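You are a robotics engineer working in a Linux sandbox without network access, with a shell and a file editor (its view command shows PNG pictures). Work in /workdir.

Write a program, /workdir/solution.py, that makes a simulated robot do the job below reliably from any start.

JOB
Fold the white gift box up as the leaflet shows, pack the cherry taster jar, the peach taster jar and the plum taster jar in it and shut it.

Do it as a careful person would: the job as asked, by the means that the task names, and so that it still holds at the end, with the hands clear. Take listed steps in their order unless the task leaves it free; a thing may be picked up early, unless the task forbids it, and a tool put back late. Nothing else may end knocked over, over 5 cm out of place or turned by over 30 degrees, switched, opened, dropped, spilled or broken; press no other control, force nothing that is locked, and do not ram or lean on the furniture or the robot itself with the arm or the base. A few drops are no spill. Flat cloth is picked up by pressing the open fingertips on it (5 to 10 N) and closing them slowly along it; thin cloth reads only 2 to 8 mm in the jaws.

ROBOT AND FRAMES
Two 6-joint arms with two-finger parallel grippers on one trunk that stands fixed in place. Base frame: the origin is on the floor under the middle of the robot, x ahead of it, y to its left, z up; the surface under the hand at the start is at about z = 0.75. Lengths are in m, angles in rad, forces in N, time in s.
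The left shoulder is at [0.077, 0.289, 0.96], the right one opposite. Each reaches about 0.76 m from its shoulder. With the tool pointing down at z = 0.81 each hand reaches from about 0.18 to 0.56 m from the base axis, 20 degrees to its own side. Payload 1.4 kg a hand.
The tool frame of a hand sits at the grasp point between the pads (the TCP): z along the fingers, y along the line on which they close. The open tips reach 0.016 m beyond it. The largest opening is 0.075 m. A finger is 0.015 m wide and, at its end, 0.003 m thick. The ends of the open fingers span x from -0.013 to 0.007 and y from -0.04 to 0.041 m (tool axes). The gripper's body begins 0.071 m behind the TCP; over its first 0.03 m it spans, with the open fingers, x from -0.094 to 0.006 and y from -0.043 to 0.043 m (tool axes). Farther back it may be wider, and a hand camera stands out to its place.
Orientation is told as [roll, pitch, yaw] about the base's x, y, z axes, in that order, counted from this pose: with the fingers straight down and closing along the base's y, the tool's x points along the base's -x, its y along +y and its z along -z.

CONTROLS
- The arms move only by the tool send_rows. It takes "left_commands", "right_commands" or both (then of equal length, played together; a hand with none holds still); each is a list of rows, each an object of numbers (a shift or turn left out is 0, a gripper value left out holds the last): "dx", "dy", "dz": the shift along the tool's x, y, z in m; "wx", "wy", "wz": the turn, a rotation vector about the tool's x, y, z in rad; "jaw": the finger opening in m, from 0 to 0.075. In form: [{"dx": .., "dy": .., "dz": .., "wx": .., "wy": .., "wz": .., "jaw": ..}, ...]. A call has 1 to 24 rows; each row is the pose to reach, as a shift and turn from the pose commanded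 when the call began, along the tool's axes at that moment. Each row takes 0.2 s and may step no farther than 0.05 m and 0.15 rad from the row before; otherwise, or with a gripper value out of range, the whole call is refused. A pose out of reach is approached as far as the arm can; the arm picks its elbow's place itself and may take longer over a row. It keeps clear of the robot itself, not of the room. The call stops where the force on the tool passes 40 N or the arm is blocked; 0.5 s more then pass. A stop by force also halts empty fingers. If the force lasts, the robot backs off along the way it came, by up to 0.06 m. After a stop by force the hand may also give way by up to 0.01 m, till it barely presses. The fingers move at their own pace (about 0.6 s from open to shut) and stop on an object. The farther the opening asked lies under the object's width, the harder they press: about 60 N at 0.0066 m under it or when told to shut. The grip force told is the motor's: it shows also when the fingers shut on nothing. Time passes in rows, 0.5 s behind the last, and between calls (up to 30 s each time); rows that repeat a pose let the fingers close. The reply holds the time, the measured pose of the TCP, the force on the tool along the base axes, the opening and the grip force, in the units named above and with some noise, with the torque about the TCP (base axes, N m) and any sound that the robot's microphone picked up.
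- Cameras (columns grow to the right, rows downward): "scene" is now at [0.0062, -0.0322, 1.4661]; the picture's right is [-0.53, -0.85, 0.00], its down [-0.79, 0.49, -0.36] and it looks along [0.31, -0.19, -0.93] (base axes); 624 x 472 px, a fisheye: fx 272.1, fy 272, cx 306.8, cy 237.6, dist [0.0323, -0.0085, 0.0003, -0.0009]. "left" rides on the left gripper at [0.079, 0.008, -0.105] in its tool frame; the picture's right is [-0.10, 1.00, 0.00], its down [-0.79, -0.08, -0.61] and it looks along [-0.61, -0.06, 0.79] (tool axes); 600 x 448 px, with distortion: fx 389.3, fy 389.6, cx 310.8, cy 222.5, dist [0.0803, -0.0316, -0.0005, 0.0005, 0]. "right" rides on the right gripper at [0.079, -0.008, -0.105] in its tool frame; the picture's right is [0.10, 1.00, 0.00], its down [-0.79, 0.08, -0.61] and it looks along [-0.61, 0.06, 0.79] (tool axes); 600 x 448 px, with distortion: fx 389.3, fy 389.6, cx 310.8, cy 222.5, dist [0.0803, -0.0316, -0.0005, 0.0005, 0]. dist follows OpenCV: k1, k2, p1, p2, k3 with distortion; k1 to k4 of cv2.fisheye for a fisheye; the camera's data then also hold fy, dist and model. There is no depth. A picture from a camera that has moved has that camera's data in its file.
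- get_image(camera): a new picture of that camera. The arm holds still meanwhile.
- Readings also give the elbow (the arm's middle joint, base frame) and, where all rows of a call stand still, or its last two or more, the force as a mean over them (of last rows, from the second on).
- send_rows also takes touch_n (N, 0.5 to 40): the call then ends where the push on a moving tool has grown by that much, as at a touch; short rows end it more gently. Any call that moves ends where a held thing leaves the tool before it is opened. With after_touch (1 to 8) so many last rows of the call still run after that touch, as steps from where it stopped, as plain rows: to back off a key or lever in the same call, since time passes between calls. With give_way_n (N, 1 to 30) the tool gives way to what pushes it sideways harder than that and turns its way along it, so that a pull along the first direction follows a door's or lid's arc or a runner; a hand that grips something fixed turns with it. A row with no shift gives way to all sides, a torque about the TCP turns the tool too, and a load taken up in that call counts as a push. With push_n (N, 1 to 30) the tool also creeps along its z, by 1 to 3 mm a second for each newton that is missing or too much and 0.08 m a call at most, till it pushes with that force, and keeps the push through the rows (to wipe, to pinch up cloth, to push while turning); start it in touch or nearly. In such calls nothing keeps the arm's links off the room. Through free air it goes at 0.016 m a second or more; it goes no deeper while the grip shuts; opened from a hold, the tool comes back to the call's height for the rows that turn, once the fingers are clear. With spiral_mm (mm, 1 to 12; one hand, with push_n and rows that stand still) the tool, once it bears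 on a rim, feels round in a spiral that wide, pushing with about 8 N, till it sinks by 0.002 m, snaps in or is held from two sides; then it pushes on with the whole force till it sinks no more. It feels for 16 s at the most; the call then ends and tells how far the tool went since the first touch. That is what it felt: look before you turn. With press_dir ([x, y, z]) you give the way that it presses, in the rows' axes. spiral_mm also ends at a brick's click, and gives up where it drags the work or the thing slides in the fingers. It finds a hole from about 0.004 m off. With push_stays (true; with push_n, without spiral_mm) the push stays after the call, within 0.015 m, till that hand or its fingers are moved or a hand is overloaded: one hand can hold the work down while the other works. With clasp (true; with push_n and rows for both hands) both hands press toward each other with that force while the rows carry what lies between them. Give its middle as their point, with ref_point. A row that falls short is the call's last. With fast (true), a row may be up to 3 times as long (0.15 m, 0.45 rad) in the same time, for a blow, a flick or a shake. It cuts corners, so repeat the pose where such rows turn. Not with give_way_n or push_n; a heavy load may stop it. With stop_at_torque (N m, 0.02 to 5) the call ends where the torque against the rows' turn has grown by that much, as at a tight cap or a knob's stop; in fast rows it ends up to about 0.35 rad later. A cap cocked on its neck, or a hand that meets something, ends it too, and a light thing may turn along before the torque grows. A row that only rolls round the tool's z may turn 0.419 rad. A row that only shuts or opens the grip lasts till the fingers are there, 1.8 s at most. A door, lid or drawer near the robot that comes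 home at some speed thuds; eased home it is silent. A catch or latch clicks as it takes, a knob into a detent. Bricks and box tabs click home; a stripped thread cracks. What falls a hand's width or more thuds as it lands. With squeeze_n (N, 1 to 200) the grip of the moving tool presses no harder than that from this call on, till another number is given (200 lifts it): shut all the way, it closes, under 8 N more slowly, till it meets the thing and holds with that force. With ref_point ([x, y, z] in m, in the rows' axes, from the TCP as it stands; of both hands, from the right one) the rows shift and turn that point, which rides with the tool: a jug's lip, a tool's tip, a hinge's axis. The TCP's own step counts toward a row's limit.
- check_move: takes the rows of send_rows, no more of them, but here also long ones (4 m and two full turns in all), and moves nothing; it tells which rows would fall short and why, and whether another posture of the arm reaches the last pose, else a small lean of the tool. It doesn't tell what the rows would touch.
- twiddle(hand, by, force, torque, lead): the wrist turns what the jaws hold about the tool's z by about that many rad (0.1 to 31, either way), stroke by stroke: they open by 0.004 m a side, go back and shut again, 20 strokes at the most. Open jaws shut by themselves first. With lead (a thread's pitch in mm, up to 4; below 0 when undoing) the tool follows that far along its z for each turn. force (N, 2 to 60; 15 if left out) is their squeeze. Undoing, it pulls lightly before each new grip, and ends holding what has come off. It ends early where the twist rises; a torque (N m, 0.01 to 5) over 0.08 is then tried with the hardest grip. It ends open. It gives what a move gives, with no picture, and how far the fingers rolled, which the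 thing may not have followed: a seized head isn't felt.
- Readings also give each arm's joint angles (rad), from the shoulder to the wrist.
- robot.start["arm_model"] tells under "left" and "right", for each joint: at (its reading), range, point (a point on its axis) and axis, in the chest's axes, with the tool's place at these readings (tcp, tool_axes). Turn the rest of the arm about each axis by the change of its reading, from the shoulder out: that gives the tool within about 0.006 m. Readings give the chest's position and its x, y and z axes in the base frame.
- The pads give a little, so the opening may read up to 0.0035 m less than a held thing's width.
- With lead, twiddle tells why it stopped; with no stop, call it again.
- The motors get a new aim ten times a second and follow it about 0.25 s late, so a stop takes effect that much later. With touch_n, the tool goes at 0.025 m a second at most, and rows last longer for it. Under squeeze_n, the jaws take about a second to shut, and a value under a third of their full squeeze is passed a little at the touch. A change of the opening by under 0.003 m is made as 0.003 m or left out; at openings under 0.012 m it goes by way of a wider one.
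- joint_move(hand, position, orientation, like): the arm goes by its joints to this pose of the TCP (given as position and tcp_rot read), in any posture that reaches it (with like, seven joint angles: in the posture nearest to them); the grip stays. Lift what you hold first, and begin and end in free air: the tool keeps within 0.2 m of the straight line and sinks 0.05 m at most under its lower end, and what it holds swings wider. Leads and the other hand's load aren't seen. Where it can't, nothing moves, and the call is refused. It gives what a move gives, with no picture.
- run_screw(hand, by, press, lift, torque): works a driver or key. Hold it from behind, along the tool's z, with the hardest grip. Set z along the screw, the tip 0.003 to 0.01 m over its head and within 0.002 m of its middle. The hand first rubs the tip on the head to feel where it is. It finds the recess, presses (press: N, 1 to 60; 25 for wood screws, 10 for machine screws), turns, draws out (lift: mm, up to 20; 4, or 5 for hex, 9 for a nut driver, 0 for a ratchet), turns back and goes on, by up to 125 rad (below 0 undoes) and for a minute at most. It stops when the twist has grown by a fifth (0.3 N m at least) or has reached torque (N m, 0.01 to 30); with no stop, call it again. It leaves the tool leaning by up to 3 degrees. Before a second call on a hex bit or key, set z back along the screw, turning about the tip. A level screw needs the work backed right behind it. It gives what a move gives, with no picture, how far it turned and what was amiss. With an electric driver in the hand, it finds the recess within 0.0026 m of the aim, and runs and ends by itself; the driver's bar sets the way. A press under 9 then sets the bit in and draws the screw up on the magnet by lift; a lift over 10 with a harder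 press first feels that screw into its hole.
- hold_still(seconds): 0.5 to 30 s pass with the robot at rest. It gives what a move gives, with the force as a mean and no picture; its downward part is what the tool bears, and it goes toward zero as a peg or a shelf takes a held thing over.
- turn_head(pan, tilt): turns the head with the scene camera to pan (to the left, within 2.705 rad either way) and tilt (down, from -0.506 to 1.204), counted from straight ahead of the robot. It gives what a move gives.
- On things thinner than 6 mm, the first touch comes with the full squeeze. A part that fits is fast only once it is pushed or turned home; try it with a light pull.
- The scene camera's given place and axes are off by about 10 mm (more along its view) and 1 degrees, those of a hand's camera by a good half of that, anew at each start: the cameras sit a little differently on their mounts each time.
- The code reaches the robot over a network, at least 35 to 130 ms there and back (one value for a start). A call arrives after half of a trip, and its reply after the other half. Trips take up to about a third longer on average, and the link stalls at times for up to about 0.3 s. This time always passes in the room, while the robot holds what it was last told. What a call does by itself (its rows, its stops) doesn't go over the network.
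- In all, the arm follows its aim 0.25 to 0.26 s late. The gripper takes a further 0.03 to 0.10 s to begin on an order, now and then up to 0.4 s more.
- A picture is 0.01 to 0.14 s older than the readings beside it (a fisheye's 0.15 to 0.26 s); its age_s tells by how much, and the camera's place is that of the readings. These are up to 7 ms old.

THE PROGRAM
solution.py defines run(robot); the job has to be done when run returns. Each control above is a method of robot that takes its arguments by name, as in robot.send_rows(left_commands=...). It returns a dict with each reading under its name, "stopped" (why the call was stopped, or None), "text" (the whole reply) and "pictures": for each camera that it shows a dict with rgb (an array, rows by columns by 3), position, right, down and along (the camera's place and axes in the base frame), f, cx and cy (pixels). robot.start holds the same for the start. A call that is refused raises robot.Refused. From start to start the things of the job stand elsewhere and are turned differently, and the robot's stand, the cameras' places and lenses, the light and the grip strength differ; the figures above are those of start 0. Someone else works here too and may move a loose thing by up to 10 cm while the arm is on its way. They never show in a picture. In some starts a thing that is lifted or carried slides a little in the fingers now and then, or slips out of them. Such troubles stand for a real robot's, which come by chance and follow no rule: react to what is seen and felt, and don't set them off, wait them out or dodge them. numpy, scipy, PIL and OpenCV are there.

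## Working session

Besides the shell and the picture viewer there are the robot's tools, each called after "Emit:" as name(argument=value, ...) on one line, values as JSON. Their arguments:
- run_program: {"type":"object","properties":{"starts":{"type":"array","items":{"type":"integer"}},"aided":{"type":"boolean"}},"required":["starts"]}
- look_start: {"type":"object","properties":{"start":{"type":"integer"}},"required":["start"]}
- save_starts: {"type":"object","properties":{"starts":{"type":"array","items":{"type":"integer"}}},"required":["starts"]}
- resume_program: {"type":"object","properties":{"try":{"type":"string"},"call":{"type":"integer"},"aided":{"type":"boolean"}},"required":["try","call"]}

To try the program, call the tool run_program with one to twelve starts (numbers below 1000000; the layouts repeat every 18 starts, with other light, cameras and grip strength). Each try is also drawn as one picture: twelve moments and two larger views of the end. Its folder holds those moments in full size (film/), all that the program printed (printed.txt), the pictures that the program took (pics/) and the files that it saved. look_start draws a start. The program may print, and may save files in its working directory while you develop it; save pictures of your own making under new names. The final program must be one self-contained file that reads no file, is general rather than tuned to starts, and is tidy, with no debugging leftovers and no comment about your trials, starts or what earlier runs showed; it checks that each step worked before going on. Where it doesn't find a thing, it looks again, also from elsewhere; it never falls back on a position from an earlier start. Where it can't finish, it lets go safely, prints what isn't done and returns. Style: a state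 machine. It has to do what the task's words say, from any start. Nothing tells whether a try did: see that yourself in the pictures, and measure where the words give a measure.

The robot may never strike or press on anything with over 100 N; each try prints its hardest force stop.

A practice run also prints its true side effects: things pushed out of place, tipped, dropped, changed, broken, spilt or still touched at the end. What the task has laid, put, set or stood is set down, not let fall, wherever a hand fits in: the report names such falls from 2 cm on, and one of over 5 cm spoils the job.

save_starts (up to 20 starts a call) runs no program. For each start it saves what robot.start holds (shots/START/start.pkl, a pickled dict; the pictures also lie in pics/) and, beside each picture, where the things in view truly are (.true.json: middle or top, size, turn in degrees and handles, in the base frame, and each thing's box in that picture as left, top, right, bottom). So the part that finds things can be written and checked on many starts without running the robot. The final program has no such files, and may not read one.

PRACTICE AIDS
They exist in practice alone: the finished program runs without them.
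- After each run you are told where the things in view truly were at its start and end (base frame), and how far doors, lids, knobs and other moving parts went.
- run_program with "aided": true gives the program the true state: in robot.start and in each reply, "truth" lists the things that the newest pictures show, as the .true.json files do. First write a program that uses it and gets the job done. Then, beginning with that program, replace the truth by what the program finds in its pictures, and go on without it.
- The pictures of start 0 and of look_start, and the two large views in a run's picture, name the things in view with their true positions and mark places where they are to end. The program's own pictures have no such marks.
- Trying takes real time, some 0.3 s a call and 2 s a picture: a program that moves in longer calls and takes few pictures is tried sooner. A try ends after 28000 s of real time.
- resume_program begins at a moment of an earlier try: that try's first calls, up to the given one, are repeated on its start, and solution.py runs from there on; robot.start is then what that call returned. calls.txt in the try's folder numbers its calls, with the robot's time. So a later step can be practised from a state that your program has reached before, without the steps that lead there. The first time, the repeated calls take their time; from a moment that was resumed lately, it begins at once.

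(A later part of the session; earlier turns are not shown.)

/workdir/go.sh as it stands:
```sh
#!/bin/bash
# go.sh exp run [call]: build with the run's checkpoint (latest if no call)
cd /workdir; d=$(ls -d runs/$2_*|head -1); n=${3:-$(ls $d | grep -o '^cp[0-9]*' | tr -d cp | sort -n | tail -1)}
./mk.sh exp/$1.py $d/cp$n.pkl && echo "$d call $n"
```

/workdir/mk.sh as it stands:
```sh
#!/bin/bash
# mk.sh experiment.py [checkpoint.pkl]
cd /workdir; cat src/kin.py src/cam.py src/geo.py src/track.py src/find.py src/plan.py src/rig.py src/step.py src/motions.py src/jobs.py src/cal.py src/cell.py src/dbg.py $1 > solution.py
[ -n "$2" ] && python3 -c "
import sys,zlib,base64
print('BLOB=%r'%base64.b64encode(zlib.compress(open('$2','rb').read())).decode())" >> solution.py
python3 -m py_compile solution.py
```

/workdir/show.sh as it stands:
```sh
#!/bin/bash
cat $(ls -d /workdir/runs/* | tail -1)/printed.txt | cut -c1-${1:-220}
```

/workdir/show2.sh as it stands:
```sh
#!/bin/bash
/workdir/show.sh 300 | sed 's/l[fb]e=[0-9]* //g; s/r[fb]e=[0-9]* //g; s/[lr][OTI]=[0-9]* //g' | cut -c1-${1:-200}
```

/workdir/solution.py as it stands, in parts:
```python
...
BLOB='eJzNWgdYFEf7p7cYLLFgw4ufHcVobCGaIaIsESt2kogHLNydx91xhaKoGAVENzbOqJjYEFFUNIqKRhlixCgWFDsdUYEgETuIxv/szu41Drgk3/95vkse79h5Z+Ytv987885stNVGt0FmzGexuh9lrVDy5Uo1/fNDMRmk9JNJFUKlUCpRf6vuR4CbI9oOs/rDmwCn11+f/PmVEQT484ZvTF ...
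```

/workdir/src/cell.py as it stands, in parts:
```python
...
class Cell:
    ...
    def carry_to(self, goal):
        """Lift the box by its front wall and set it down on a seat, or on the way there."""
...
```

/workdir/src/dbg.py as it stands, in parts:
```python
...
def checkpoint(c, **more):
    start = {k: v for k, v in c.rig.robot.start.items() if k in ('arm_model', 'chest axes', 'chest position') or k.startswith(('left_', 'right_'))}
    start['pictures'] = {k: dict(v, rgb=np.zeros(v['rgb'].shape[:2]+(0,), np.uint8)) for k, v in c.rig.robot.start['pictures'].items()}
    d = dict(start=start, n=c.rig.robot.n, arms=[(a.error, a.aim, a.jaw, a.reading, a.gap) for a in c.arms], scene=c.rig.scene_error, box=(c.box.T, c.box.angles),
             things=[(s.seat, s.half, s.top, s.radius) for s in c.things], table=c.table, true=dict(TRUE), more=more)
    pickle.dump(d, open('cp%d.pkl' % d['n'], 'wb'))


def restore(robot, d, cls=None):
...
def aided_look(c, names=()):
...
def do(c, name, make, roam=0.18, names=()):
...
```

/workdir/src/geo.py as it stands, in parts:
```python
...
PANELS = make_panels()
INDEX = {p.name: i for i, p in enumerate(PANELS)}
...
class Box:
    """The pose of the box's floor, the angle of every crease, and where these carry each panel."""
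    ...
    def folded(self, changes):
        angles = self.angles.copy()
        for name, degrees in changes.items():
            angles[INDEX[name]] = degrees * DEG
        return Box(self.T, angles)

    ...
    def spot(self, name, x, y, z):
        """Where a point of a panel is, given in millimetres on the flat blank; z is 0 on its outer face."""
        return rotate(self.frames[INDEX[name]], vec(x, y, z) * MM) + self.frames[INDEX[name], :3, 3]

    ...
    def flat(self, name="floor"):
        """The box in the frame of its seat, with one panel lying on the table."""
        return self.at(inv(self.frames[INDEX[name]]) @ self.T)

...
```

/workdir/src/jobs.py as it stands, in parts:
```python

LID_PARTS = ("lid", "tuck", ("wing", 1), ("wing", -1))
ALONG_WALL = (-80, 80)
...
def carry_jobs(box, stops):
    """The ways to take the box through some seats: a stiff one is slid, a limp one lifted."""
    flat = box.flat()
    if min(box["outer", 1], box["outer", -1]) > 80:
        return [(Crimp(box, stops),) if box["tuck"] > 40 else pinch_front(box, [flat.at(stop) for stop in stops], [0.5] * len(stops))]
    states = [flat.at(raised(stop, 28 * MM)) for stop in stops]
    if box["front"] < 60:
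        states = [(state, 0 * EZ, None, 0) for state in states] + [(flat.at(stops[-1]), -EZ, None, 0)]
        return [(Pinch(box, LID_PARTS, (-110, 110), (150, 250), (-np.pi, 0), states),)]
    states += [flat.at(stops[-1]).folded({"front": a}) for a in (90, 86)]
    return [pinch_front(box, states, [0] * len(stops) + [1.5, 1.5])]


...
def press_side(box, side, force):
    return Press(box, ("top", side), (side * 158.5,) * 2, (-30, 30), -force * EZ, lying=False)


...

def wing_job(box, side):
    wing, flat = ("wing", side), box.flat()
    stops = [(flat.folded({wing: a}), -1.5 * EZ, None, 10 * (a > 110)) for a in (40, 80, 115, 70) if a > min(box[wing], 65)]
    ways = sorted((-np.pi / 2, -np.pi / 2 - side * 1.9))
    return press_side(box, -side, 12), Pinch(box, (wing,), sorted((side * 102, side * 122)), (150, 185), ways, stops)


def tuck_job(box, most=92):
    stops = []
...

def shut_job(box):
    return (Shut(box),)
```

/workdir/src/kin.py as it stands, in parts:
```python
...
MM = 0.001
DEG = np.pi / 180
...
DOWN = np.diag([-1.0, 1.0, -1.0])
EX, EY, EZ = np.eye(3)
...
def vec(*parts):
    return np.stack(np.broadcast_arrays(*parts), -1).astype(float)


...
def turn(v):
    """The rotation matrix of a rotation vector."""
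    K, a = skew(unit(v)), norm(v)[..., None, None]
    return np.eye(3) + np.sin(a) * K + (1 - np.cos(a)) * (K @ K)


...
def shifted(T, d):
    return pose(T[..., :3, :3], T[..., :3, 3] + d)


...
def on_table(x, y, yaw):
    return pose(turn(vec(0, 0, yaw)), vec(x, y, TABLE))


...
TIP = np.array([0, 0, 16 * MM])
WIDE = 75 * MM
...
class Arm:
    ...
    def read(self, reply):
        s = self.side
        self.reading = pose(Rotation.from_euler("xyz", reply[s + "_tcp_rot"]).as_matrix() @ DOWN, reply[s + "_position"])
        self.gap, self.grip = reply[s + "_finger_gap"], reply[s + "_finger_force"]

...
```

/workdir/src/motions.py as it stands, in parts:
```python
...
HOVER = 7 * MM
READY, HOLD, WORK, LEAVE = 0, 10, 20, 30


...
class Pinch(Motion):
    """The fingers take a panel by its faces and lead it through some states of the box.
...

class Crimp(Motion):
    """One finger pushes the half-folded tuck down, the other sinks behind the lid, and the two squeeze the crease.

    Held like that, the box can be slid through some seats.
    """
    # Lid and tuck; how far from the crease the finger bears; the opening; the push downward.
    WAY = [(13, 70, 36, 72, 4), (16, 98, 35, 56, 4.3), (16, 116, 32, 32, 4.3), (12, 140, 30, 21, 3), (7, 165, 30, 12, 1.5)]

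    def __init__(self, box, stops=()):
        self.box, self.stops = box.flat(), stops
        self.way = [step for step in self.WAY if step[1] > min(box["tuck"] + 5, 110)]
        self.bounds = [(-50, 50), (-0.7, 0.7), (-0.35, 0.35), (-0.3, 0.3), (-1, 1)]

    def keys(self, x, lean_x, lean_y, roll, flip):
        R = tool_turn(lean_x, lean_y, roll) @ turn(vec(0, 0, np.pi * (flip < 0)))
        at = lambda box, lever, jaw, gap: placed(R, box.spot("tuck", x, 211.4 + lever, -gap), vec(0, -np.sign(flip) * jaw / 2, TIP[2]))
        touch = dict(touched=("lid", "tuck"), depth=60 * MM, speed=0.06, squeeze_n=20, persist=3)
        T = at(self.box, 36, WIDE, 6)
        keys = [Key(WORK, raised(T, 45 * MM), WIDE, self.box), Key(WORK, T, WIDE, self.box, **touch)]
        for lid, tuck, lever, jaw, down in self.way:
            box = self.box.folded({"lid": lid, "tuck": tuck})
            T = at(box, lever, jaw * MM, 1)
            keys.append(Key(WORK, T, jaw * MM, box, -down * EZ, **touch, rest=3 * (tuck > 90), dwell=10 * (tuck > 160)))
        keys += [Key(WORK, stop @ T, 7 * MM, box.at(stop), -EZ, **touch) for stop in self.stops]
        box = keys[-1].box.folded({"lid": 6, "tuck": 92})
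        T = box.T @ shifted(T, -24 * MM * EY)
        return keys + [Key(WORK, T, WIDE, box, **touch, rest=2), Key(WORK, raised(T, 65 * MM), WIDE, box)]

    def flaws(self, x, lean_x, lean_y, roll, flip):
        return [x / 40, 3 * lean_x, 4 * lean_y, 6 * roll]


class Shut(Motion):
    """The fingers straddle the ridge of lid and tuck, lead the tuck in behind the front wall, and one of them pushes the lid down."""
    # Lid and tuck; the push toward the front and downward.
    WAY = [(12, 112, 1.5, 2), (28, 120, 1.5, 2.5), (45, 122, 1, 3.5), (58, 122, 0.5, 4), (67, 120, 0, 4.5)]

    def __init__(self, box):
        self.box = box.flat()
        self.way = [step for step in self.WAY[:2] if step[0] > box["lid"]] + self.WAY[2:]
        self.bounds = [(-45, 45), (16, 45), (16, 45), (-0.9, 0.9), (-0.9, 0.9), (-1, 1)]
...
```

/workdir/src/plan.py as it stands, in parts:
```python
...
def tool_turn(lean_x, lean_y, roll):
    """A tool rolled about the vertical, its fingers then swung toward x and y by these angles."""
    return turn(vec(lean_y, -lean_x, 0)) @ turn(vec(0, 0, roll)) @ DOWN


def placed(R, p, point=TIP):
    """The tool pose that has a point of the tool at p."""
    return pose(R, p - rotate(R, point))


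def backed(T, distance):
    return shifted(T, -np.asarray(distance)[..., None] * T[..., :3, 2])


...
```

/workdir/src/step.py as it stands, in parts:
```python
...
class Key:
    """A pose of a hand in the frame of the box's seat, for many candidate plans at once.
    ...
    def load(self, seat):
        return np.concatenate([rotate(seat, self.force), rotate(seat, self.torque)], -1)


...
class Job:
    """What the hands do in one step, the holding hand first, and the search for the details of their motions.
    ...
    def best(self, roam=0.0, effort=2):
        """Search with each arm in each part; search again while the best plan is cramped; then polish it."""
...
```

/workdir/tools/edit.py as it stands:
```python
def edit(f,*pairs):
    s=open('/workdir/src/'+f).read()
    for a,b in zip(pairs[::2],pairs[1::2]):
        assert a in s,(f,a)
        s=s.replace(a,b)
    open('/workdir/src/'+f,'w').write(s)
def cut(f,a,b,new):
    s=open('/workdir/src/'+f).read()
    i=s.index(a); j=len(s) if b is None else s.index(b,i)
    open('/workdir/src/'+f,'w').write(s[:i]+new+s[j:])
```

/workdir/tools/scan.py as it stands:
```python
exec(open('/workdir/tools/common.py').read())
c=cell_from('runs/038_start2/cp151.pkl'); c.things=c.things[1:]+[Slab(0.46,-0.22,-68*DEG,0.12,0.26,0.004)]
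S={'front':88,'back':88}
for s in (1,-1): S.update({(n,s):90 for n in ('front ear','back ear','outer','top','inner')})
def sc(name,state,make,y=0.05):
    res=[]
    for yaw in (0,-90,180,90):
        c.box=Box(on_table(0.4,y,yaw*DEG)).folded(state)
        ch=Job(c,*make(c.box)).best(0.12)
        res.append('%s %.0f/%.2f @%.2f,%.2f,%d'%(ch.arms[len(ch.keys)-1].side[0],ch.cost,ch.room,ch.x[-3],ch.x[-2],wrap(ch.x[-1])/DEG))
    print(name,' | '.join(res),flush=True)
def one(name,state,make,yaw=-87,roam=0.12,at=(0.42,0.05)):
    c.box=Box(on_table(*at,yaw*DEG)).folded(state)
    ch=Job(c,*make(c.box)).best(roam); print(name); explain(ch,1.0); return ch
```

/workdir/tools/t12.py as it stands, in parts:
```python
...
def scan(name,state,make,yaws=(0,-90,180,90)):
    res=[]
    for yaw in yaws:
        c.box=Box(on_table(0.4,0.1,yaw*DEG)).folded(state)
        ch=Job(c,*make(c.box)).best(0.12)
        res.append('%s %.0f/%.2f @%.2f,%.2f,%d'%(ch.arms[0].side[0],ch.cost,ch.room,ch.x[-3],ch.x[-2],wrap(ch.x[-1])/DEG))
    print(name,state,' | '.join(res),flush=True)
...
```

```bash
cd /workdir; python3 - <<'E'
exec(open('tools/edit.py').read())
cut('motions.py','class Crimp(Motion):','class Shut(Motion):','''class Crimp(Motion):
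    """One finger pushes a half-folded flap of the lid over, the other passes behind the lid, and the two squeeze the crease.

    Held like that, the box can be slid through some seats.
    """
    # The flap's angle to the push; the lid's lean under a push from above; the finger's lever; the spare opening; the push.
    WAY = [(85, 13, 36, 35, 4), (113, 16, 35, 18, 4.3), (130, 16, 32, 0, 4.3), (150, 12, 30, -1, 3), (172, 7, 30, 0, 1.5)]

    def __init__(self, box, flap, stops=()):
        self.box, self.flap, self.stops = box.flat(), flap, stops
        self.panel, self.side = PANELS[INDEX[flap]], flap != "tuck" and flap[1]
        self.flaps = WINGS if self.side else [flap]
        self.way = self.WAY[int(min(box[name] for name in self.flaps) > 75):]
        self.push = -0.75 * self.side * EX if self.side else -EZ
        place, lean = ((160, 178), sorted((-0.5 * self.side, -1.5 * self.side))) if self.side else ((-50, 50), (-0.7, 0.7))
        self.bounds = [place, lean, (-0.4, 0.4), (-0.3, 0.3), (-1, 1)]

    def state(self, angle, lean):
        lid = self.box["lid"] if self.side else lean
        return self.box.folded({"lid": lid, **{name: angle - lean * (not self.side) for name in self.flaps}})

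    def keys(self, place, lean_x, lean_y, roll, flip):
        R = turn(vec(lean_y, -lean_x, 0)) @ turn(roll[..., None] * EZ + self.side * self.box["lid"] * DEG * 0) @ DOWN @ turn(vec(0, 0, np.pi * (flip < 0)))

        def at(box, lever, jaw, gap):
            x, y, _ = np.moveaxis(self.panel.pivot / MM + lever * self.panel.out + np.multiply.outer(place, abs(self.panel.axis)), -1, 0)
            return placed(R, box.spot(self.flap, x, y, -gap), vec(0, -np.sign(flip) * jaw / 2, TIP[2]))

        touch = dict(touched=("lid", self.flap), depth=60 * MM, speed=0.06, squeeze_n=20, persist=3)
        T = at(self.box, 36, WIDE, 7)
        keys = [Key(WORK, backed(T, 45 * MM), WIDE, self.box), Key(WORK, T, WIDE, self.box, **touch)]
        for angle, lean, lever, spare, push in self.way:
            box = self.state(angle, lean)
            jaw = (lever * np.sin(box[self.flap] * DEG) + 3.5 + spare) * MM
            T = at(box, lever, jaw, 1)
            keys.append(Key(WORK, T, jaw, box, push * self.push, **touch, rest=3 * (angle > 90), dwell=8 * (angle > 160)))
        keys += [Key(WORK, stop @ T, 7 * MM, box.at(stop), -EZ, **touch) for stop in self.stops]
        box = self.state(95, 6).at(keys[-1].box.T)
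        T = box.T @ backed(shifted(T, -24 * MM * EY), 12 * MM)
        return keys + [Key(WORK, T, WIDE, box, **touch, rest=2), Key(WORK, backed(T, 55 * MM), WIDE, box)]

    def flaws(self, place, lean_x, lean_y, roll, flip):
        return [(place - np.mean(self.bounds[0])) / np.ptp(self.bounds[0]) * 2, 3 * (lean_x + self.side), 4 * lean_y, 6 * roll]


'''.replace('''turn(vec(lean_y, -lean_x, 0)) @ turn(roll[..., None] * EZ + self.side * self.box["lid"] * DEG * 0) @ DOWN @''','tool_turn(lean_x, lean_y, roll) @'))
edit('motions.py','READY, HOLD, WORK, LEAVE = 0, 10, 20, 30','READY, HOLD, WORK, LEAVE = 0, 10, 20, 30\nWINGS = ("wing", 1), ("wing", -1)')
cut('jobs.py','def wing_job','def shut_job','''def wings_job(box):
    angles = [a for a in (40, 80, 112, 68) if a > min(*(box[wing] for wing in WINGS), 65)]
    stops = [(box.flat().folded(dict.fromkeys(WINGS, a)), -1.5 * EZ, None, 10 * (a > 110)) for a in angles]
    return [Pinch(box, (("wing", s),), sorted((s * 102, s * 122)), (150, 185), sorted((-np.pi / 2, -np.pi / 2 - s * 1.9)), stops) for s in (1, -1)]


def tuck_job(box, most=72):
    stops = []
    for lid, tuck in ((13, 20), (16, 45), (16, most), (7, 0.6 * most)):
        state = box.flat().folded({"lid": lid, "tuck": tuck})
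        stops += [(state, -3 * (lid > 10) * EZ, None, 10 * (tuck == most))] * int(tuck > min(box["tuck"], 40))
    return (Pinch(box, ("tuck",), (-68, 68), (228, 254), (-np.pi, 0), stops),)


def crimp_tuck_job(box):
    return (Crimp(box, "tuck"),)


def crimp_wings_job(box):
    return [Crimp(box, wing) for wing in WINGS]


''')
edit('jobs.py','Crimp(box, stops)','Crimp(box, "tuck", stops)','LID_PARTS = ("lid", "tuck", ("wing", 1), ("wing", -1))','LID_PARTS = ("lid", "tuck") + WINGS')
E
cat > /tmp/s.py <<'E'
exec(open('/workdir/tools/scan.py').read())
import sys
W={('wing',1):67,('wing',-1):67}
def grid(name,state,make):
    print(name)
    for yaw in (-130,-115,-100,-90):
        row=[]
        for x,y in ((0.32,0.0),(0.36,0.0),(0.40,0.0),(0.44,0.0),(0.48,0.0),(0.38,0.06),(0.46,0.06)):
            c.box=Box(on_table(x,y,yaw*DEG)).folded(state)
            ch=Job(c,*make(c.box)).best(effort=1); row.append('%s%4.0f/%5.2f'%(ch.arms[len(ch.keys)-1].side[0],min(ch.cost,999),ch.room))
        print(yaw,' | '.join(row),flush=True)
if sys.argv[1]=='a':
    grid('wings',S,wings_job)
    grid('tuck',{**S,**W},tuck_job)
else:
    grid('crimp wings',{**S,**W,'tuck':87,'lid':6},crimp_wings_job)
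    one('cw',{**S,**W,'tuck':87,'lid':6},crimp_wings_job,-90,0.0,(0.36,0))
E
export OMP_NUM_THREADS=1; python3 /tmp/s.py a > /tmp/a.txt & python3 /tmp/s.py b > /tmp/b.txt; wait; cat /tmp/a.txt /tmp/b.txt
```

```text
wings
-130 l 999/-1.63 | l 999/-2.19 | l 999/-3.90 | l 999/-8.47 | l 999/-13.73 | l 999/-2.70 | l 999/-8.20
-115 l 787/-3.68 | l 825/-3.93 | l 999/-2.27 | l 999/-3.75 | l 999/-8.72 | l 999/-2.43 | l 999/-3.74
-100 l 369/-2.77 | l 338/-2.59 | l 346/-2.15 | l 326/-2.23 | l 820/-3.03 | l 495/-2.84 | l 810/-3.36
-90 l 366/-1.69 | l 278/-1.76 | l 217/-1.59 | l 171/-1.18 | l 147/-1.00 | l 324/-2.70 | l 215/-0.94
tuck
-130 r   0/ 1.24 | r   0/ 1.32 | r   0/ 1.25 | r   0/ 1.49 | r   0/ 1.53 | r   0/ 1.36 | r   0/ 1.54
-115 r   3/ 0.69 | r   3/ 0.76 | r   4/ 0.59 | r   0/ 1.31 | r   0/ 1.50 | r   7/ 0.43 | r   0/ 1.53
-100 r  65/-0.44 | r  43/-0.36 | r   8/ 0.33 | r   1/ 0.89 | r   0/ 1.34 | r  16/-0.01 | r   0/ 1.50
-90 r  87/-0.71 | l  53/-0.43 | r   5/ 0.57 | r   0/ 1.51 | r   0/ 1.51 | r  13/ 0.17 | r   0/ 1.48
crimp wings
-130 l  17/ 0.28 | l   8/ 0.69 | l  18/ 0.36 | l  96/-0.98 | l 697/-3.00 | l  10/ 0.70 | l 220/-1.26
-115 l   5/ 0.62 | l   4/ 0.75 | l   5/ 0.74 | l   7/ 0.77 | l  32/-0.15 | l   4/ 0.76 | l  11/ 0.62
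-100 l   2/ 1.47 | l   1/ 1.47 | l   1/ 1.48 | l   1/ 1.48 | l   2/ 1.13 | l   4/ 0.77 | l   3/ 1.41
-90 l   0/ 1.57 | l   0/ 1.59 | l   0/ 1.86 | l   0/ 2.24 | l   0/ 1.78 | l   1/ 1.48 | l   0/ 1.52
cw
  r cost 0.0 room 1.59 flaws 0.0 seat 0.0
  x 168 -1.00 -0.01 0.01 0.88 169 0.99 -0.01 -0.01 -0.60 0.36 0.00 -1.57
```

```bash
cd /workdir; python3 - <<'E'
exec(open('tools/edit.py').read())
cut('jobs.py','def wings_job','def tuck_job','''def wing_job(box, side):
    wing, flat = ("wing", side), box.flat()
    stops = [(flat.folded({wing: a}), -1.5 * EZ, None, 10 * (a > 110)) for a in (40, 80, 115, 70) if a > min(box[wing], 65)]
    ways = sorted((-np.pi / 2, -np.pi / 2 - side * 1.9))
    return press_side(box, -side, 12), Pinch(box, (wing,), sorted((side * 102, side * 122)), (150, 185), ways, stops)


''')
E
cat > exp/e38.py <<'E'
def run(robot):
    global VERBOSE
    c=restore(robot,BLOB)
    VERBOSE=0
    c.carry_to(on_table(0.455,0.0,-92*DEG)); aided_look(c)
    VERBOSE=1
    do(c,'tuck',tuck_job)
    if c.box['tuck']<30: return
    c.carry_to(on_table(0.39,0.01,-101*DEG)); aided_look(c); checkpoint(c,**c.more)
    if c.box['tuck']<80: return
    VERBOSE=2
    do(c,'crimp wings',crimp_wings_job)
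E
./go.sh e38 059
```

```text
runs/059_start2 call 490
```

Emit:
resume_program(try="059_start2", call=490, aided=true)

```text
start 2: the program ran to its end; ended at 1296 s after 39 calls; force stops 0; side effects: none; picture: runs/064_start2/film.png
truly, at the start (base frame, m): white gift box middle [0.389, 0.171, 0.751], turned -64.0 degrees; cherry taster jar middle [0.385, -0.25, 0.773], turned -68.0 degrees; white gift box inside top [0.393, 0.173, 0.753], turned -64.0 degrees; peach taster jar middle [0.459, -0.22, 0.773], turned -68.0 degrees; plum taster jar middle [0.533, -0.189, 0.773], turned -68.0 degrees; white gift box front wall middle [0.315, 0.136, 0.751], turned to 0.0 degrees (shut 90.0, open 0.0); white gift box right front ear middle [0.365, 0.035, 0.751], turned to -0.0 degrees (shut 90.0, open 0.0); white gift box left front ear middle [0.267, 0.238, 0.751], turned to -0.0 degrees (shut 90.0, open 0.0); white gift box right outer wall middle [0.443, 0.06, 0.751], turned to -0.0 degrees (shut 90.0, open 0.0); white gift box left outer wall middle [0.335, 0.283, 0.751], turned to -0.0 degrees (shut 90.0, open 0.0); white gift box back wall middle [0.463, 0.207, 0.751], turned to -0.0 degrees (shut 90.0, open 0.0); white gift box right wall top middle [0.458, 0.029, 0.751], turned to -0.0 degrees (shut 90.0, open 0.0); white gift box left wall top middle [0.32, 0.313, 0.751], turned to -0.0 degrees (shut 90.0, open 0.0); white gift box right back ear middle [0.51, 0.105, 0.751], turned to 0.0 degrees (shut 90.0, open 0.0); white gift box right inner wall middle [0.472, 0.0, 0.751], turned to -0.0 degrees (shut 90.0, open 0.0); white gift box left back ear middle [0.412, 0.308, 0.751], turned to 0.0 degrees (shut 90.0, open 0.0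)
truly, at the end (base frame, m): white gift box middle [0.399, 0.014, 0.751], turned -99.0 degrees; cherry taster jar middle [0.385, -0.25, 0.773], turned -68.0 degrees; white gift box inside top [0.402, 0.014, 0.753], turned -99.0 degrees; peach taster jar middle [0.459, -0.22, 0.773], turned -68.0 degrees; plum taster jar middle [0.533, -0.189, 0.773], turned -68.0 degrees; white gift box right lid wing middle [0.408, -0.079, 0.86], turned to 67.1 degrees (shut 90.0, open 0.0); white gift box tuck flap middle [0.419, 0.011, 0.931], turned to 38.6 degrees (shut 90.0, open 0.0); white gift box right wall top middle [0.384, -0.075, 0.813], turned to 85.9 degrees (shut 90.0, open 0.0); taster jar tray middle [0.459, -0.22, 0.755], turned -68.0 degrees; white gift box right outer wall middle [0.383, -0.078, 0.782], turned to 89.6 degrees (shut 90.0, open 0.0); white gift box right inner wall middle [0.384, -0.071, 0.783], turned to 93.4 degrees (shut 90.0, open 0.0); white gift box lid middle [0.443, 0.007, 0.862], turned to 5.5 degrees (shut 90.0, open 0.0); white gift box front wall middle [0.348, 0.023, 0.782], turned to 90.4 degrees (shut 90.0, open 0.0); white gift box left lid wing middle [0.438, 0.1, 0.86], turned to 67.8 degrees (shut 90.0, open 0.0); white gift box left wall top middle [0.413, 0.103, 0.813], turned to 83.4 degrees (shut 90.0, open 0.0); white gift box left front ear middle [0.385, 0.108, 0.78], turned to 89.5 degrees (shut 90.0, open 0.0)
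truly, parts that move: white gift box front wall turns from 90 (shut) to 0 (open) degrees: 0 at the start, 0 to 90.4 on the way, 90.4 at the end; white gift box right front ear turns from 90 (shut) to 0 (open) degrees: -0 at the start, -0 to -0 on the way, -0 at the end; white gift box left front ear turns from 90 (shut) to 0 (open) degrees: -0 at the start, -0 to 89.5 on the way, 89.5 at the end; white gift box right outer wall turns from 90 (shut) to 0 (open) degrees: -0 at the start, -0 to 89.6 on the way, 89.6 at the end; white gift box left outer wall turns from 90 (shut) to 0 (open) degrees: -0 at the start, -0 to 89.6 on the way, 89.6 at the end; white gift box back wall turns from 90 (shut) to 0 (open) degrees: -0 at the start, -0 to 91.3 on the way, 90.8 at the end; white gift box right wall top turns from 90 (shut) to 0 (open) degrees: -0 at the start, -0 to 85.9 on the way, 85.9 at the end; white gift box left wall top turns from 90 (shut) to 0 (open) degrees: -0 at the start, -0 to 83.4 on the way, 83.4 at the end
  l cost 1 room 1.06 at 0.41 -0.02 -84
look 502: F=90 B=90 rfe=89 rbe=89 rW=67 rO=89 rT=85 rI=94 lfe=90 lbe=89 lW=68 lO=89 lT=83 lI=96 box(0.450 -0.001 0.750 y-92 t0) share 0.85 off [-0.2 -0.4 -0.2  0.   1.2 -0.5]
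tuck 1s
  r cost 1.0 room 0.90 flaws 0.3 seat 0.0
  x 63 240 -2.60 -0.86 0.45 -0.00 -1.60
1244 key 1 r 51,54,188 F -2,1,-1 g26 | F=90 B=90 lT=83 lI=96 lW=68 rO=90 rT=85 rI=94 rW=67 (458 1 y-91 t0) 
1247 key 2 r 51,54,186 F -2,1,-1 g2 | F=90 B=90 lT=83 lI=96 lW=68 rO=90 rT=85 rI=94 rW=67 (462 2 y-92 t0) 
1250 key 4 r 50,4,170 F -1,2,-2 g2 | F=90 B=91 L=15 TK=41 lT=83 lI=96 lW=68 rO=90 rT=85 rI=94 rW=67 (462 3 y-91 t0) 
1262 key 5 r 50,2,158 F -1,1,-3 g2 | F=90 B=91 L=16 TK=68 lT=83 lI=96 lW=68 rO=90 rT=85 rI=94 rW=67 (465 3 y-91 t0) 
1264 key 6 r 48,24,177 F 1,0,0 g2 | F=90 B=91 L=8 TK=41 lT=83 lI=96 lW=68 rO=90 rT=85 rI=94 rW=67 (469 6 y-92 t0) 
1265 key 7 r 49,25,177 F 0,0,-1 g26 | F=90 B=91 L=6 TK=39 lT=83 lI=96 lW=68 rO=90 rT=85 rI=94 rW=67 (469 6 y-92 t0) 
1267 key 8 r 104,1,195 F 1,-1,0 g26 | F=90 B=91 L=6 TK=39 lT=83 lW=68 rO=90 rT=85 rI=94 rW=67 (469 6 y-92 t0) 
look 517: F=90 B=91 L=6 TK=39 rfe=89 rbe=89 rW=67 rO=90 rT=85 rI=94 lfe=90 lbe=89 lW=69 lO=90 lT=83 lI=96 box(0.460 0.002 0.750 y-92 t0) share 0.78 off [-0.1 -0.1  0.5 -1.4 -1.   0.4]
  l cost 49.0 room 0.48 flaws 0.0 seat 0.0; 0.0 lee 0.7; 0.0 box(h0) 0.6 b52; 0.1 box(h0) 0.5 b46; 0.2 box(h0) 0.5 b46; 0.3 box(h0) 0.5 b46; 0.4 box(h0) 0.5 b46; 0.5 box(h0) 0.5 b46; 0.6 box(h0) 0.5 b46; 0.7 box(h0) 0.6 b52
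  x 35 -92 1.61 0.35 0.46 0.00 -1.61
1282 key 1 l 34,-55,19 F 0,0,1 g26 | F=90 B=91 L=6 lbe=90 lO=90 lT=83 lI=96 rO=90 rT=86 rI=93 rW=67 (469 5 y-92 t0) 
1284 key 2 l 36,-53,23 F 0,0,0 g2 | F=90 B=91 L=6 lbe=90 lO=90 lT=83 lI=96 rO=90 rT=86 rI=93 rW=67 (464 6 y-91 t0) 
1286 key 5 l 21,-126,23 F 0,0,0 g2 | F=90 B=91 L=6 lbe=90 lO=90 lT=83 lI=96 rO=90 rT=86 rI=93 rW=67 (399 15 y-99 t0) 
1287 key 6 l 20,-127,23 F 0,0,1 g26 | F=90 B=91 L=6 lbe=90 lO=90 lT=83 lI=96 rO=90 rT=86 rI=93 rW=67 (399 14 y-99 t0) 
1289 key 7 l 22,-128,86 F 0,-1,2 g26 | F=90 B=91 L=6 TK=39 lT=83 lI=96 lW=68 rO=90 rT=86 rI=93 rW=67 (399 14 y-99 t0) 
look 529: F=91 B=90 L=6 TK=38 rfe=89 rbe=89 rW=67 rO=89 rT=86 rI=93 lfe=89 lbe=90 lW=68 lO=89 lT=83 lI=96 box(0.390 0.013 0.750 y-100 t0) share 0.77 off [-0.1 -0.3 -0.3 -0.9  2.2  0. ]
```

```bash
cd /workdir; ./show2.sh 150 | head -32
```

```text
  l cost 1 room 1.06 at 0.41 -0.02 -84
look 502: F=90 B=90 rW=67 lW=68 box(0.450 -0.001 0.750 y-92 t0) share 0.85 off [-0.2 -0.4 -0.2  0.   1.2 -0.5]
tuck 1s
  r cost 1.0 room 0.90 flaws 0.3 seat 0.0
  x 63 240 -2.60 -0.86 0.45 -0.00 -1.60
1244 key 1 r 51,54,188 F -2,1,-1 g26 | F=90 B=90 lW=68 rW=67 (458 1 y-91 t0) 
1247 key 2 r 51,54,186 F -2,1,-1 g2 | F=90 B=90 lW=68 rW=67 (462 2 y-92 t0) 
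1250 key 4 r 50,4,170 F -1,2,-2 g2 | F=90 B=91 L=15 TK=41 lW=68 rW=67 (462 3 y-91 t0) 
1262 key 5 r 50,2,158 F -1,1,-3 g2 | F=90 B=91 L=16 TK=68 lW=68 rW=67 (465 3 y-91 t0) 
1264 key 6 r 48,24,177 F 1,0,0 g2 | F=90 B=91 L=8 TK=41 lW=68 rW=67 (469 6 y-92 t0) 
1265 key 7 r 49,25,177 F 0,0,-1 g26 | F=90 B=91 L=6 TK=39 lW=68 rW=67 (469 6 y-92 t0) 
1267 key 8 r 104,1,195 F 1,-1,0 g26 | F=90 B=91 L=6 TK=39 lW=68 rW=67 (469 6 y-92 t0) 
look 517: F=90 B=91 L=6 TK=39 rW=67 lW=69 box(0.460 0.002 0.750 y-92 t0) share 0.78 off [-0.1 -0.1  0.5 -1.4 -1.   0.4]
  l cost 49.0 room 0.48 flaws 0.0 seat 0.0; 0.0 lee 0.7; 0.0 box(h0) 0.6 b52; 0.1 box(h0) 0.5 b46; 0.2 box(h0) 0.5 b46; 0.3 box(h0) 0.5 b46; 0.4 box(h
  x 35 -92 1.61 0.35 0.46 0.00 -1.61
1282 key 1 l 34,-55,19 F 0,0,1 g26 | F=90 B=91 L=6 rW=67 (469 5 y-92 t0) 
1284 key 2 l 36,-53,23 F 0,0,0 g2 | F=90 B=91 L=6 rW=67 (464 6 y-91 t0) 
1286 key 5 l 21,-126,23 F 0,0,0 g2 | F=90 B=91 L=6 rW=67 (399 15 y-99 t0) 
1287 key 6 l 20,-127,23 F 0,0,1 g26 | F=90 B=91 L=6 rW=67 (399 14 y-99 t0) 
1289 key 7 l 22,-128,86 F 0,-1,2 g26 | F=90 B=91 L=6 TK=39 lW=68 rW=67 (399 14 y-99 t0) 
look 529: F=91 B=90 L=6 TK=38 rW=67 lW=68 box(0.390 0.013 0.750 y-100 t0) share 0.77 off [-0.1 -0.3 -0.3 -0.9  2.2  0. ]
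```

```bash
cd /workdir; cat > exp/e39.py <<'E'
def run(robot):
    global VERBOSE
    c=restore(robot,BLOB)
    aided_look(c)
    VERBOSE=2
    do(c,'crimp tuck',crimp_tuck_job)
    if c.box['tuck']<75: return
    do(c,'crimp wings',crimp_wings_job)
E
ls runs/064_start2 | grep cp; python3 - <<'E'
import pickle
d=pickle.load(open('/workdir/runs/064_start2/cp529.pkl','rb')); print(d['n'])
E
sed -i '/aided_look(c)$/d' exp/e39.py; ./go.sh e39 064 529
```

```text
cp517.pkl
cp529.pkl
529
runs/064_start2 call 529
```

Emit:
resume_program(try="064_start2", call=529, aided=true)

```text
start 2: the program ran to its end; ended at 1373 s after 36 calls; force stops 0; side effects: none; picture: runs/065_start2/film.png
truly, at the start (base frame, m): white gift box middle [0.389, 0.171, 0.751], turned -64.0 degrees; cherry taster jar middle [0.385, -0.25, 0.773], turned -68.0 degrees; white gift box inside top [0.393, 0.173, 0.753], turned -64.0 degrees; peach taster jar middle [0.459, -0.22, 0.773], turned -68.0 degrees; plum taster jar middle [0.533, -0.189, 0.773], turned -68.0 degrees; white gift box front wall middle [0.315, 0.136, 0.751], turned to 0.0 degrees (shut 90.0, open 0.0); white gift box right front ear middle [0.365, 0.035, 0.751], turned to -0.0 degrees (shut 90.0, open 0.0); white gift box left front ear middle [0.267, 0.238, 0.751], turned to -0.0 degrees (shut 90.0, open 0.0); white gift box right outer wall middle [0.443, 0.06, 0.751], turned to -0.0 degrees (shut 90.0, open 0.0); white gift box left outer wall middle [0.335, 0.283, 0.751], turned to -0.0 degrees (shut 90.0, open 0.0); white gift box back wall middle [0.463, 0.207, 0.751], turned to -0.0 degrees (shut 90.0, open 0.0); white gift box right wall top middle [0.458, 0.029, 0.751], turned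 to -0.0 degrees (shut 90.0, open 0.0); white gift box left wall top middle [0.32, 0.313, 0.751], turned to -0.0 degrees (shut 90.0, open 0.0); white gift box right back ear middle [0.51, 0.105, 0.751], turned to 0.0 degrees (shut 90.0, open 0.0); white gift box right inner wall middle [0.472, 0.0, 0.751], turned to -0.0 degrees (shut 90.0, open 0.0); white gift box left back ear middle [0.412, 0.308, 0.751], turned to 0.0 degrees (shut 90.0, open 0.0)
truly, at the end (base frame, m): white gift box middle [0.337, 0.021, 0.751], turned -98.0 degrees; cherry taster jar middle [0.385, -0.25, 0.773], turned -68.0 degrees; white gift box inside top [0.341, 0.021, 0.753], turned -98.0 degrees; plum taster jar middle [0.533, -0.189, 0.773], turned -68.0 degrees; white gift box left lid wing middle [0.371, 0.108, 0.859], turned to 67.8 degrees (shut 90.0, open 0.0); white gift box right lid wing middle [0.348, -0.071, 0.859], turned to 67.1 degrees (shut 90.0, open 0.0); white gift box left wall top middle [0.349, 0.111, 0.813], turned to 85.3 degrees (shut 90.0, open 0.0); white gift box right wall top middle [0.325, -0.068, 0.813], turned to 87.7 degrees (shut 90.0, open 0.0); white gift box left outer wall middle [0.349, 0.114, 0.782], turned to 89.6 degrees (shut 90.0, open 0.0); white gift box tuck flap middle [0.346, 0.02, 0.909], turned to 86.3 degrees (shut 90.0, open 0.0); white gift box left inner wall middle [0.348, 0.107, 0.783], turned to 94.0 degrees (shut 90.0, open 0.0); white gift box left back ear middle [0.377, 0.107, 0.78], turned to 89.5 degrees (shut 90.0, open 0.0); white gift box lid middle [0.38, 0.016, 0.862], turned to 7.5 degrees (shut 90.0, open 0.0); white gift box right outer wall middle [0.325, -0.071, 0.782], turned to 89.6 degrees (shut 90.0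, open 0.0); white gift box right inner wall middle [0.326, -0.064, 0.783], turned to 91.6 degrees (shut 90.0, open 0.0); white gift box right back ear middle [0.353, -0.072, 0.78], turned to 89.5 degrees (shut 90.0, open 0.0)
truly, parts that move: white gift box front wall turns from 90 (shut) to 0 (open) degrees: 0 at the start, 0 to 90.4 on the way, 90.4 at the end; white gift box right front ear turns from 90 (shut) to 0 (open) degrees: -0 at the start, -0 to -0 on the way, -0 at the end; white gift box left front ear turns from 90 (shut) to 0 (open) degrees: -0 at the start, -0 to 89.5 on the way, 89.5 at the end; white gift box right outer wall turns from 90 (shut) to 0 (open) degrees: -0 at the start, -0 to 89.6 on the way, 89.6 at the end; white gift box left outer wall turns from 90 (shut) to 0 (open) degrees: -0 at the start, -0 to 89.6 on the way, 89.6 at the end; white gift box back wall turns from 90 (shut) to 0 (open) degrees: -0 at the start, -0 to 91.3 on the way, 90.9 at the end; white gift box right wall top turns from 90 (shut) to 0 (open) degrees: -0 at the start, -0 to 87.7 on the way, 87.7 at the end; white gift box left wall top turns from 90 (shut) to 0 (open) degrees: -0 at the start, -0 to 85.3 on the way, 85.3 at the end
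1s
  l cost 0.8 room 1.55 flaws 0.8 seat 0.0
  x -6.84 0.18 0.17 -0.00 0.68 0.39 0.01 -1.74
1304 key 1 l -8,58,196 F 0,0,0 g74 | F=90 B=91 L=6 TK=39 lO=90 lT=83 lI=96 lW=68 rT=86 rI=93 rW=67 (399 14 y-99 t0) 
1305 key 2 l -8,29,169 F 0,0,-3 g74 | F=90 B=91 L=18 TK=62 lfe=89 lO=90 lT=84 lI=95 lW=68 rT=86 rW=67 (399 14 y-99 t0) 
1307 key 3 l -8,19,153 F 0,0,-4 g56 | F=90 B=91 L=18 TK=91 lfe=89 lO=90 lT=85 lI=94 lW=69 rT=87 rW=67 (399 14 y-99 t0) 
1309 key 4 l -8,11,143 F 0,1,-5 g34 | F=90 B=91 L=18 TK=108 lfe=89 lO=90 lT=85 lI=94 lW=70 rT=88 rW=67 (399 14 y-99 t0) 
1313 key 5 l -9,20,141 F 1,2,-5 g21 | F=90 B=91 L=13 TK=127 lfe=90 lO=90 lT=85 lI=94 lW=68 rT=88 rW=67 (398 14 y-99 t0) 
1326 key 6 l -9,35,143 F 1,2,-5 g12 | F=90 B=91 L=10 TK=147 lfe=90 lO=90 lT=85 lI=94 lW=68 rT=88 rW=67 (403 14 y-99 t0) 
1328 key 7 l -10,11,142 F 0,0,0 g75 | F=90 B=91 L=7 TK=87 lfe=90 lO=90 lT=85 lI=94 lW=68 rT=88 rW=67 (403 14 y-99 t0) 
1329 key 8 l -18,1,194 F 0,0,1 g75 | F=90 B=91 L=7 TK=87 lfe=90 lO=90 lT=85 lI=94 lW=68 rT=88 rW=67 (403 14 y-99 t0) 
look 549: F=91 B=91 L=7 TK=87 rfe=89 rbe=89 rW=66 rO=89 rT=88 rI=92 lfe=89 lbe=89 lW=68 lO=90 lT=85 lI=94 box(0.395 0.012 0.749 y-100 t0) share 0.76 off [-0.2 -0.2 -0.1 -0.1  1.3 -0.7]
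crimp wings 2s
  r cost 1.5 room 1.49 flaws 1.5 seat 0.0
  x 168 -0.91 -0.21 0.14 0.29 168 1.00 0.00 0.00 -0.56 0.40 0.01 -1.74
1346 key 1 l -105,50,112 F 1,1,0 g75 | B=91 L=7 TK=87 lO=90 lT=85 lI=94 lW=68 rO=90 rT=88 rI=92 rW=67 (403 14 y-99 t0) 
1347 key 2 l -82,43,113 F 1,0,0 g75 | B=91 L=7 TK=86 lO=90 lT=85 lI=94 lW=68 rO=90 rT=88 rI=92 rW=67 (363 21 y-98 t0) 
1349 key 3 l -65,34,115 F 1,1,0 g54 | B=91 L=7 TK=86 lO=90 lT=85 lI=94 lW=68 rO=90 rT=88 rI=92 rW=67 (358 20 y-97 t0) 
1350 key 4 l -57,28,115 F 0,0,0 g33 | B=91 L=7 TK=86 lO=90 lT=85 lI=94 lW=68 rO=90 rT=88 rI=92 rW=67 (358 20 y-97 t0) 
1352 key 5 l -53,32,118 F 1,1,0 g18 | B=91 L=7 TK=86 lO=90 lT=85 lI=94 lW=68 rO=90 rT=88 rI=92 rW=67 (358 20 y-97 t0) 
1362 key 6 l -51,40,120 F 1,0,0 g8 | B=91 L=7 TK=86 lO=90 lT=85 lI=94 lW=68 rO=90 rT=88 rI=92 rW=67 (358 20 y-97 t0) 
1364 key 7 l -61,17,122 F -1,0,0 g75 | B=91 L=8 TK=86 lO=90 lT=85 lI=94 lW=68 rO=90 rT=88 rI=92 rW=67 (338 21 y-97 t0) 
1365 key 8 l -108,14,152 F 0,0,0 g75 | B=91 L=8 TK=86 lO=90 lT=85 lI=94 lW=68 rO=90 rT=88 rI=92 rW=67 (337 21 y-98 t0) 
look 565: F=91 B=91 L=8 TK=86 rfe=89 rbe=89 rW=68 rO=90 rT=88 rI=92 lfe=89 lbe=90 lW=68 lO=89 lT=85 lI=94 box(0.328 0.019 0.749 y-98 t0) share 0.76 off [ 0.  -0.3  0.7 -1.2  1.7 -0.6]
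```

```bash
cd /workdir; python3 - <<'E'
exec(open('tools/edit.py').read())
edit('motions.py','''        self.flaps = WINGS if self.side else [flap]
        self.way = self.WAY[int(min(box[name] for name in self.flaps) > 75):]
        self.push = -0.75 * self.side * EX if self.side else -EZ
''','''        self.way = self.WAY[int(box[flap] > 75):]
        self.push = vec(-0.85 * self.side, 0, -0.25) if self.side else -EZ
''','''        lid = self.box["lid"] if self.side else lean
        return self.box.folded({"lid": lid, **{name: angle - lean * (not self.side) for name in self.flaps}})
''','''        return self.box.folded({self.flap: angle} if self.side else {"lid": lean, "tuck": angle - lean})
''')
cut('jobs.py','def crimp_wings_job','def shut_job','''def crimp_wing_job(box, side):
    return press_side(box, -side, 19), Crimp(box, ("wing", side))


''')
E
cat > /tmp/s.py <<'E'
exec(open('/workdir/tools/scan.py').read())
import sys
W={('wing',1):67,('wing',-1):67}
def grid(name,state,make):
    print(name)
    for yaw in (-115,-100,-90):
        row=[]
        for x,y in ((0.32,0.0),(0.36,0.0),(0.40,0.0),(0.44,0.0),(0.48,0.0),(0.38,0.06),(0.46,0.06)):
            c.box=Box(on_table(x,y,yaw*DEG)).folded(state)
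            ch=Job(c,*make(c.box)).best(effort=1); row.append('%s%4.0f/%5.2f'%(ch.arms[len(ch.keys)-1].side[0],min(ch.cost,999),ch.room))
        print(yaw,' | '.join(row),flush=True)
s=int(sys.argv[1])
grid('crimp wing',{**S,**W,'tuck':87,'lid':6},lambda b:crimp_wing_job(b,s))
one('cw',{**S,**W,'tuck':87,'lid':6},lambda b:crimp_wing_job(b,s),-100,0.0,(0.395,0.012))
E
export OMP_NUM_THREADS=1; python3 /tmp/s.py 1 > /tmp/a.txt & python3 /tmp/s.py -1 > /tmp/b.txt; wait; cat /tmp/a.txt /tmp/b.txt
cat > exp/e40.py <<'E'
def run(robot):
    global VERBOSE
    c=restore(robot,BLOB)
    VERBOSE=2
    do(c,'crimp wing',lambda b:crimp_wing_job(b,1))
    if c.box['wing',1]<80: return
    VERBOSE=0
    do(c,'crimp wing',lambda b:crimp_wing_job(b,-1))
    if c.box['wing',-1]<80: return
    VERBOSE=2
    do(c,'shut',shut_job)
E
./go.sh e40 065 549
```

```text
crimp wing
-115 r  13/ 0.78 | r  11/ 0.77 | r  14/ 0.72 | r  15/ 0.70 | r  24/ 0.32 | r   9/ 0.73 | r  11/ 0.74
-100 r  16/ 0.63 | r  14/ 0.77 | r  16/ 0.46 | r  18/ 0.61 | r  32/ 0.27 | r  11/ 0.80 | r  12/ 0.77
-90 r   8/ 0.90 | r   7/ 1.51 | r   7/ 1.06 | r  12/ 0.56 | r  36/ 0.06 | r   8/ 1.35 | r  11/ 0.73
cw
  l cost 13.5 room 0.69 flaws 10.3 seat 0.0; 0.2 lag 0.7
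  x -158 -30 0.36 -0.04 3.30 169 -0.92 -0.23 0.13 0.08 0.40 0.01 -1.75
crimp wing
-115 l  10/ 0.78 | l   7/ 1.46 | l   7/ 1.19 | l  10/ 0.83 | l  36/-0.16 | l   7/ 1.54 | l  14/ 0.62
-100 l   7/ 1.30 | l   7/ 1.54 | l   7/ 1.45 | l   8/ 0.73 | l  25/ 0.63 | l   7/ 1.45 | l  26/ 0.57
-90 l   7/ 1.45 | l   7/ 1.38 | l   8/ 0.75 | l  23/ 0.67 | l  64/-0.58 | l   8/ 0.77 | l  72/-0.88
cw
  r cost 6.7 room 1.46 flaws 6.7 seat 0.0
  x 158 -29 0.01 0.39 3.26 169 1.00 0.00 -0.00 -0.29 0.40 0.01 -1.75
runs/065_start2 call 549
```

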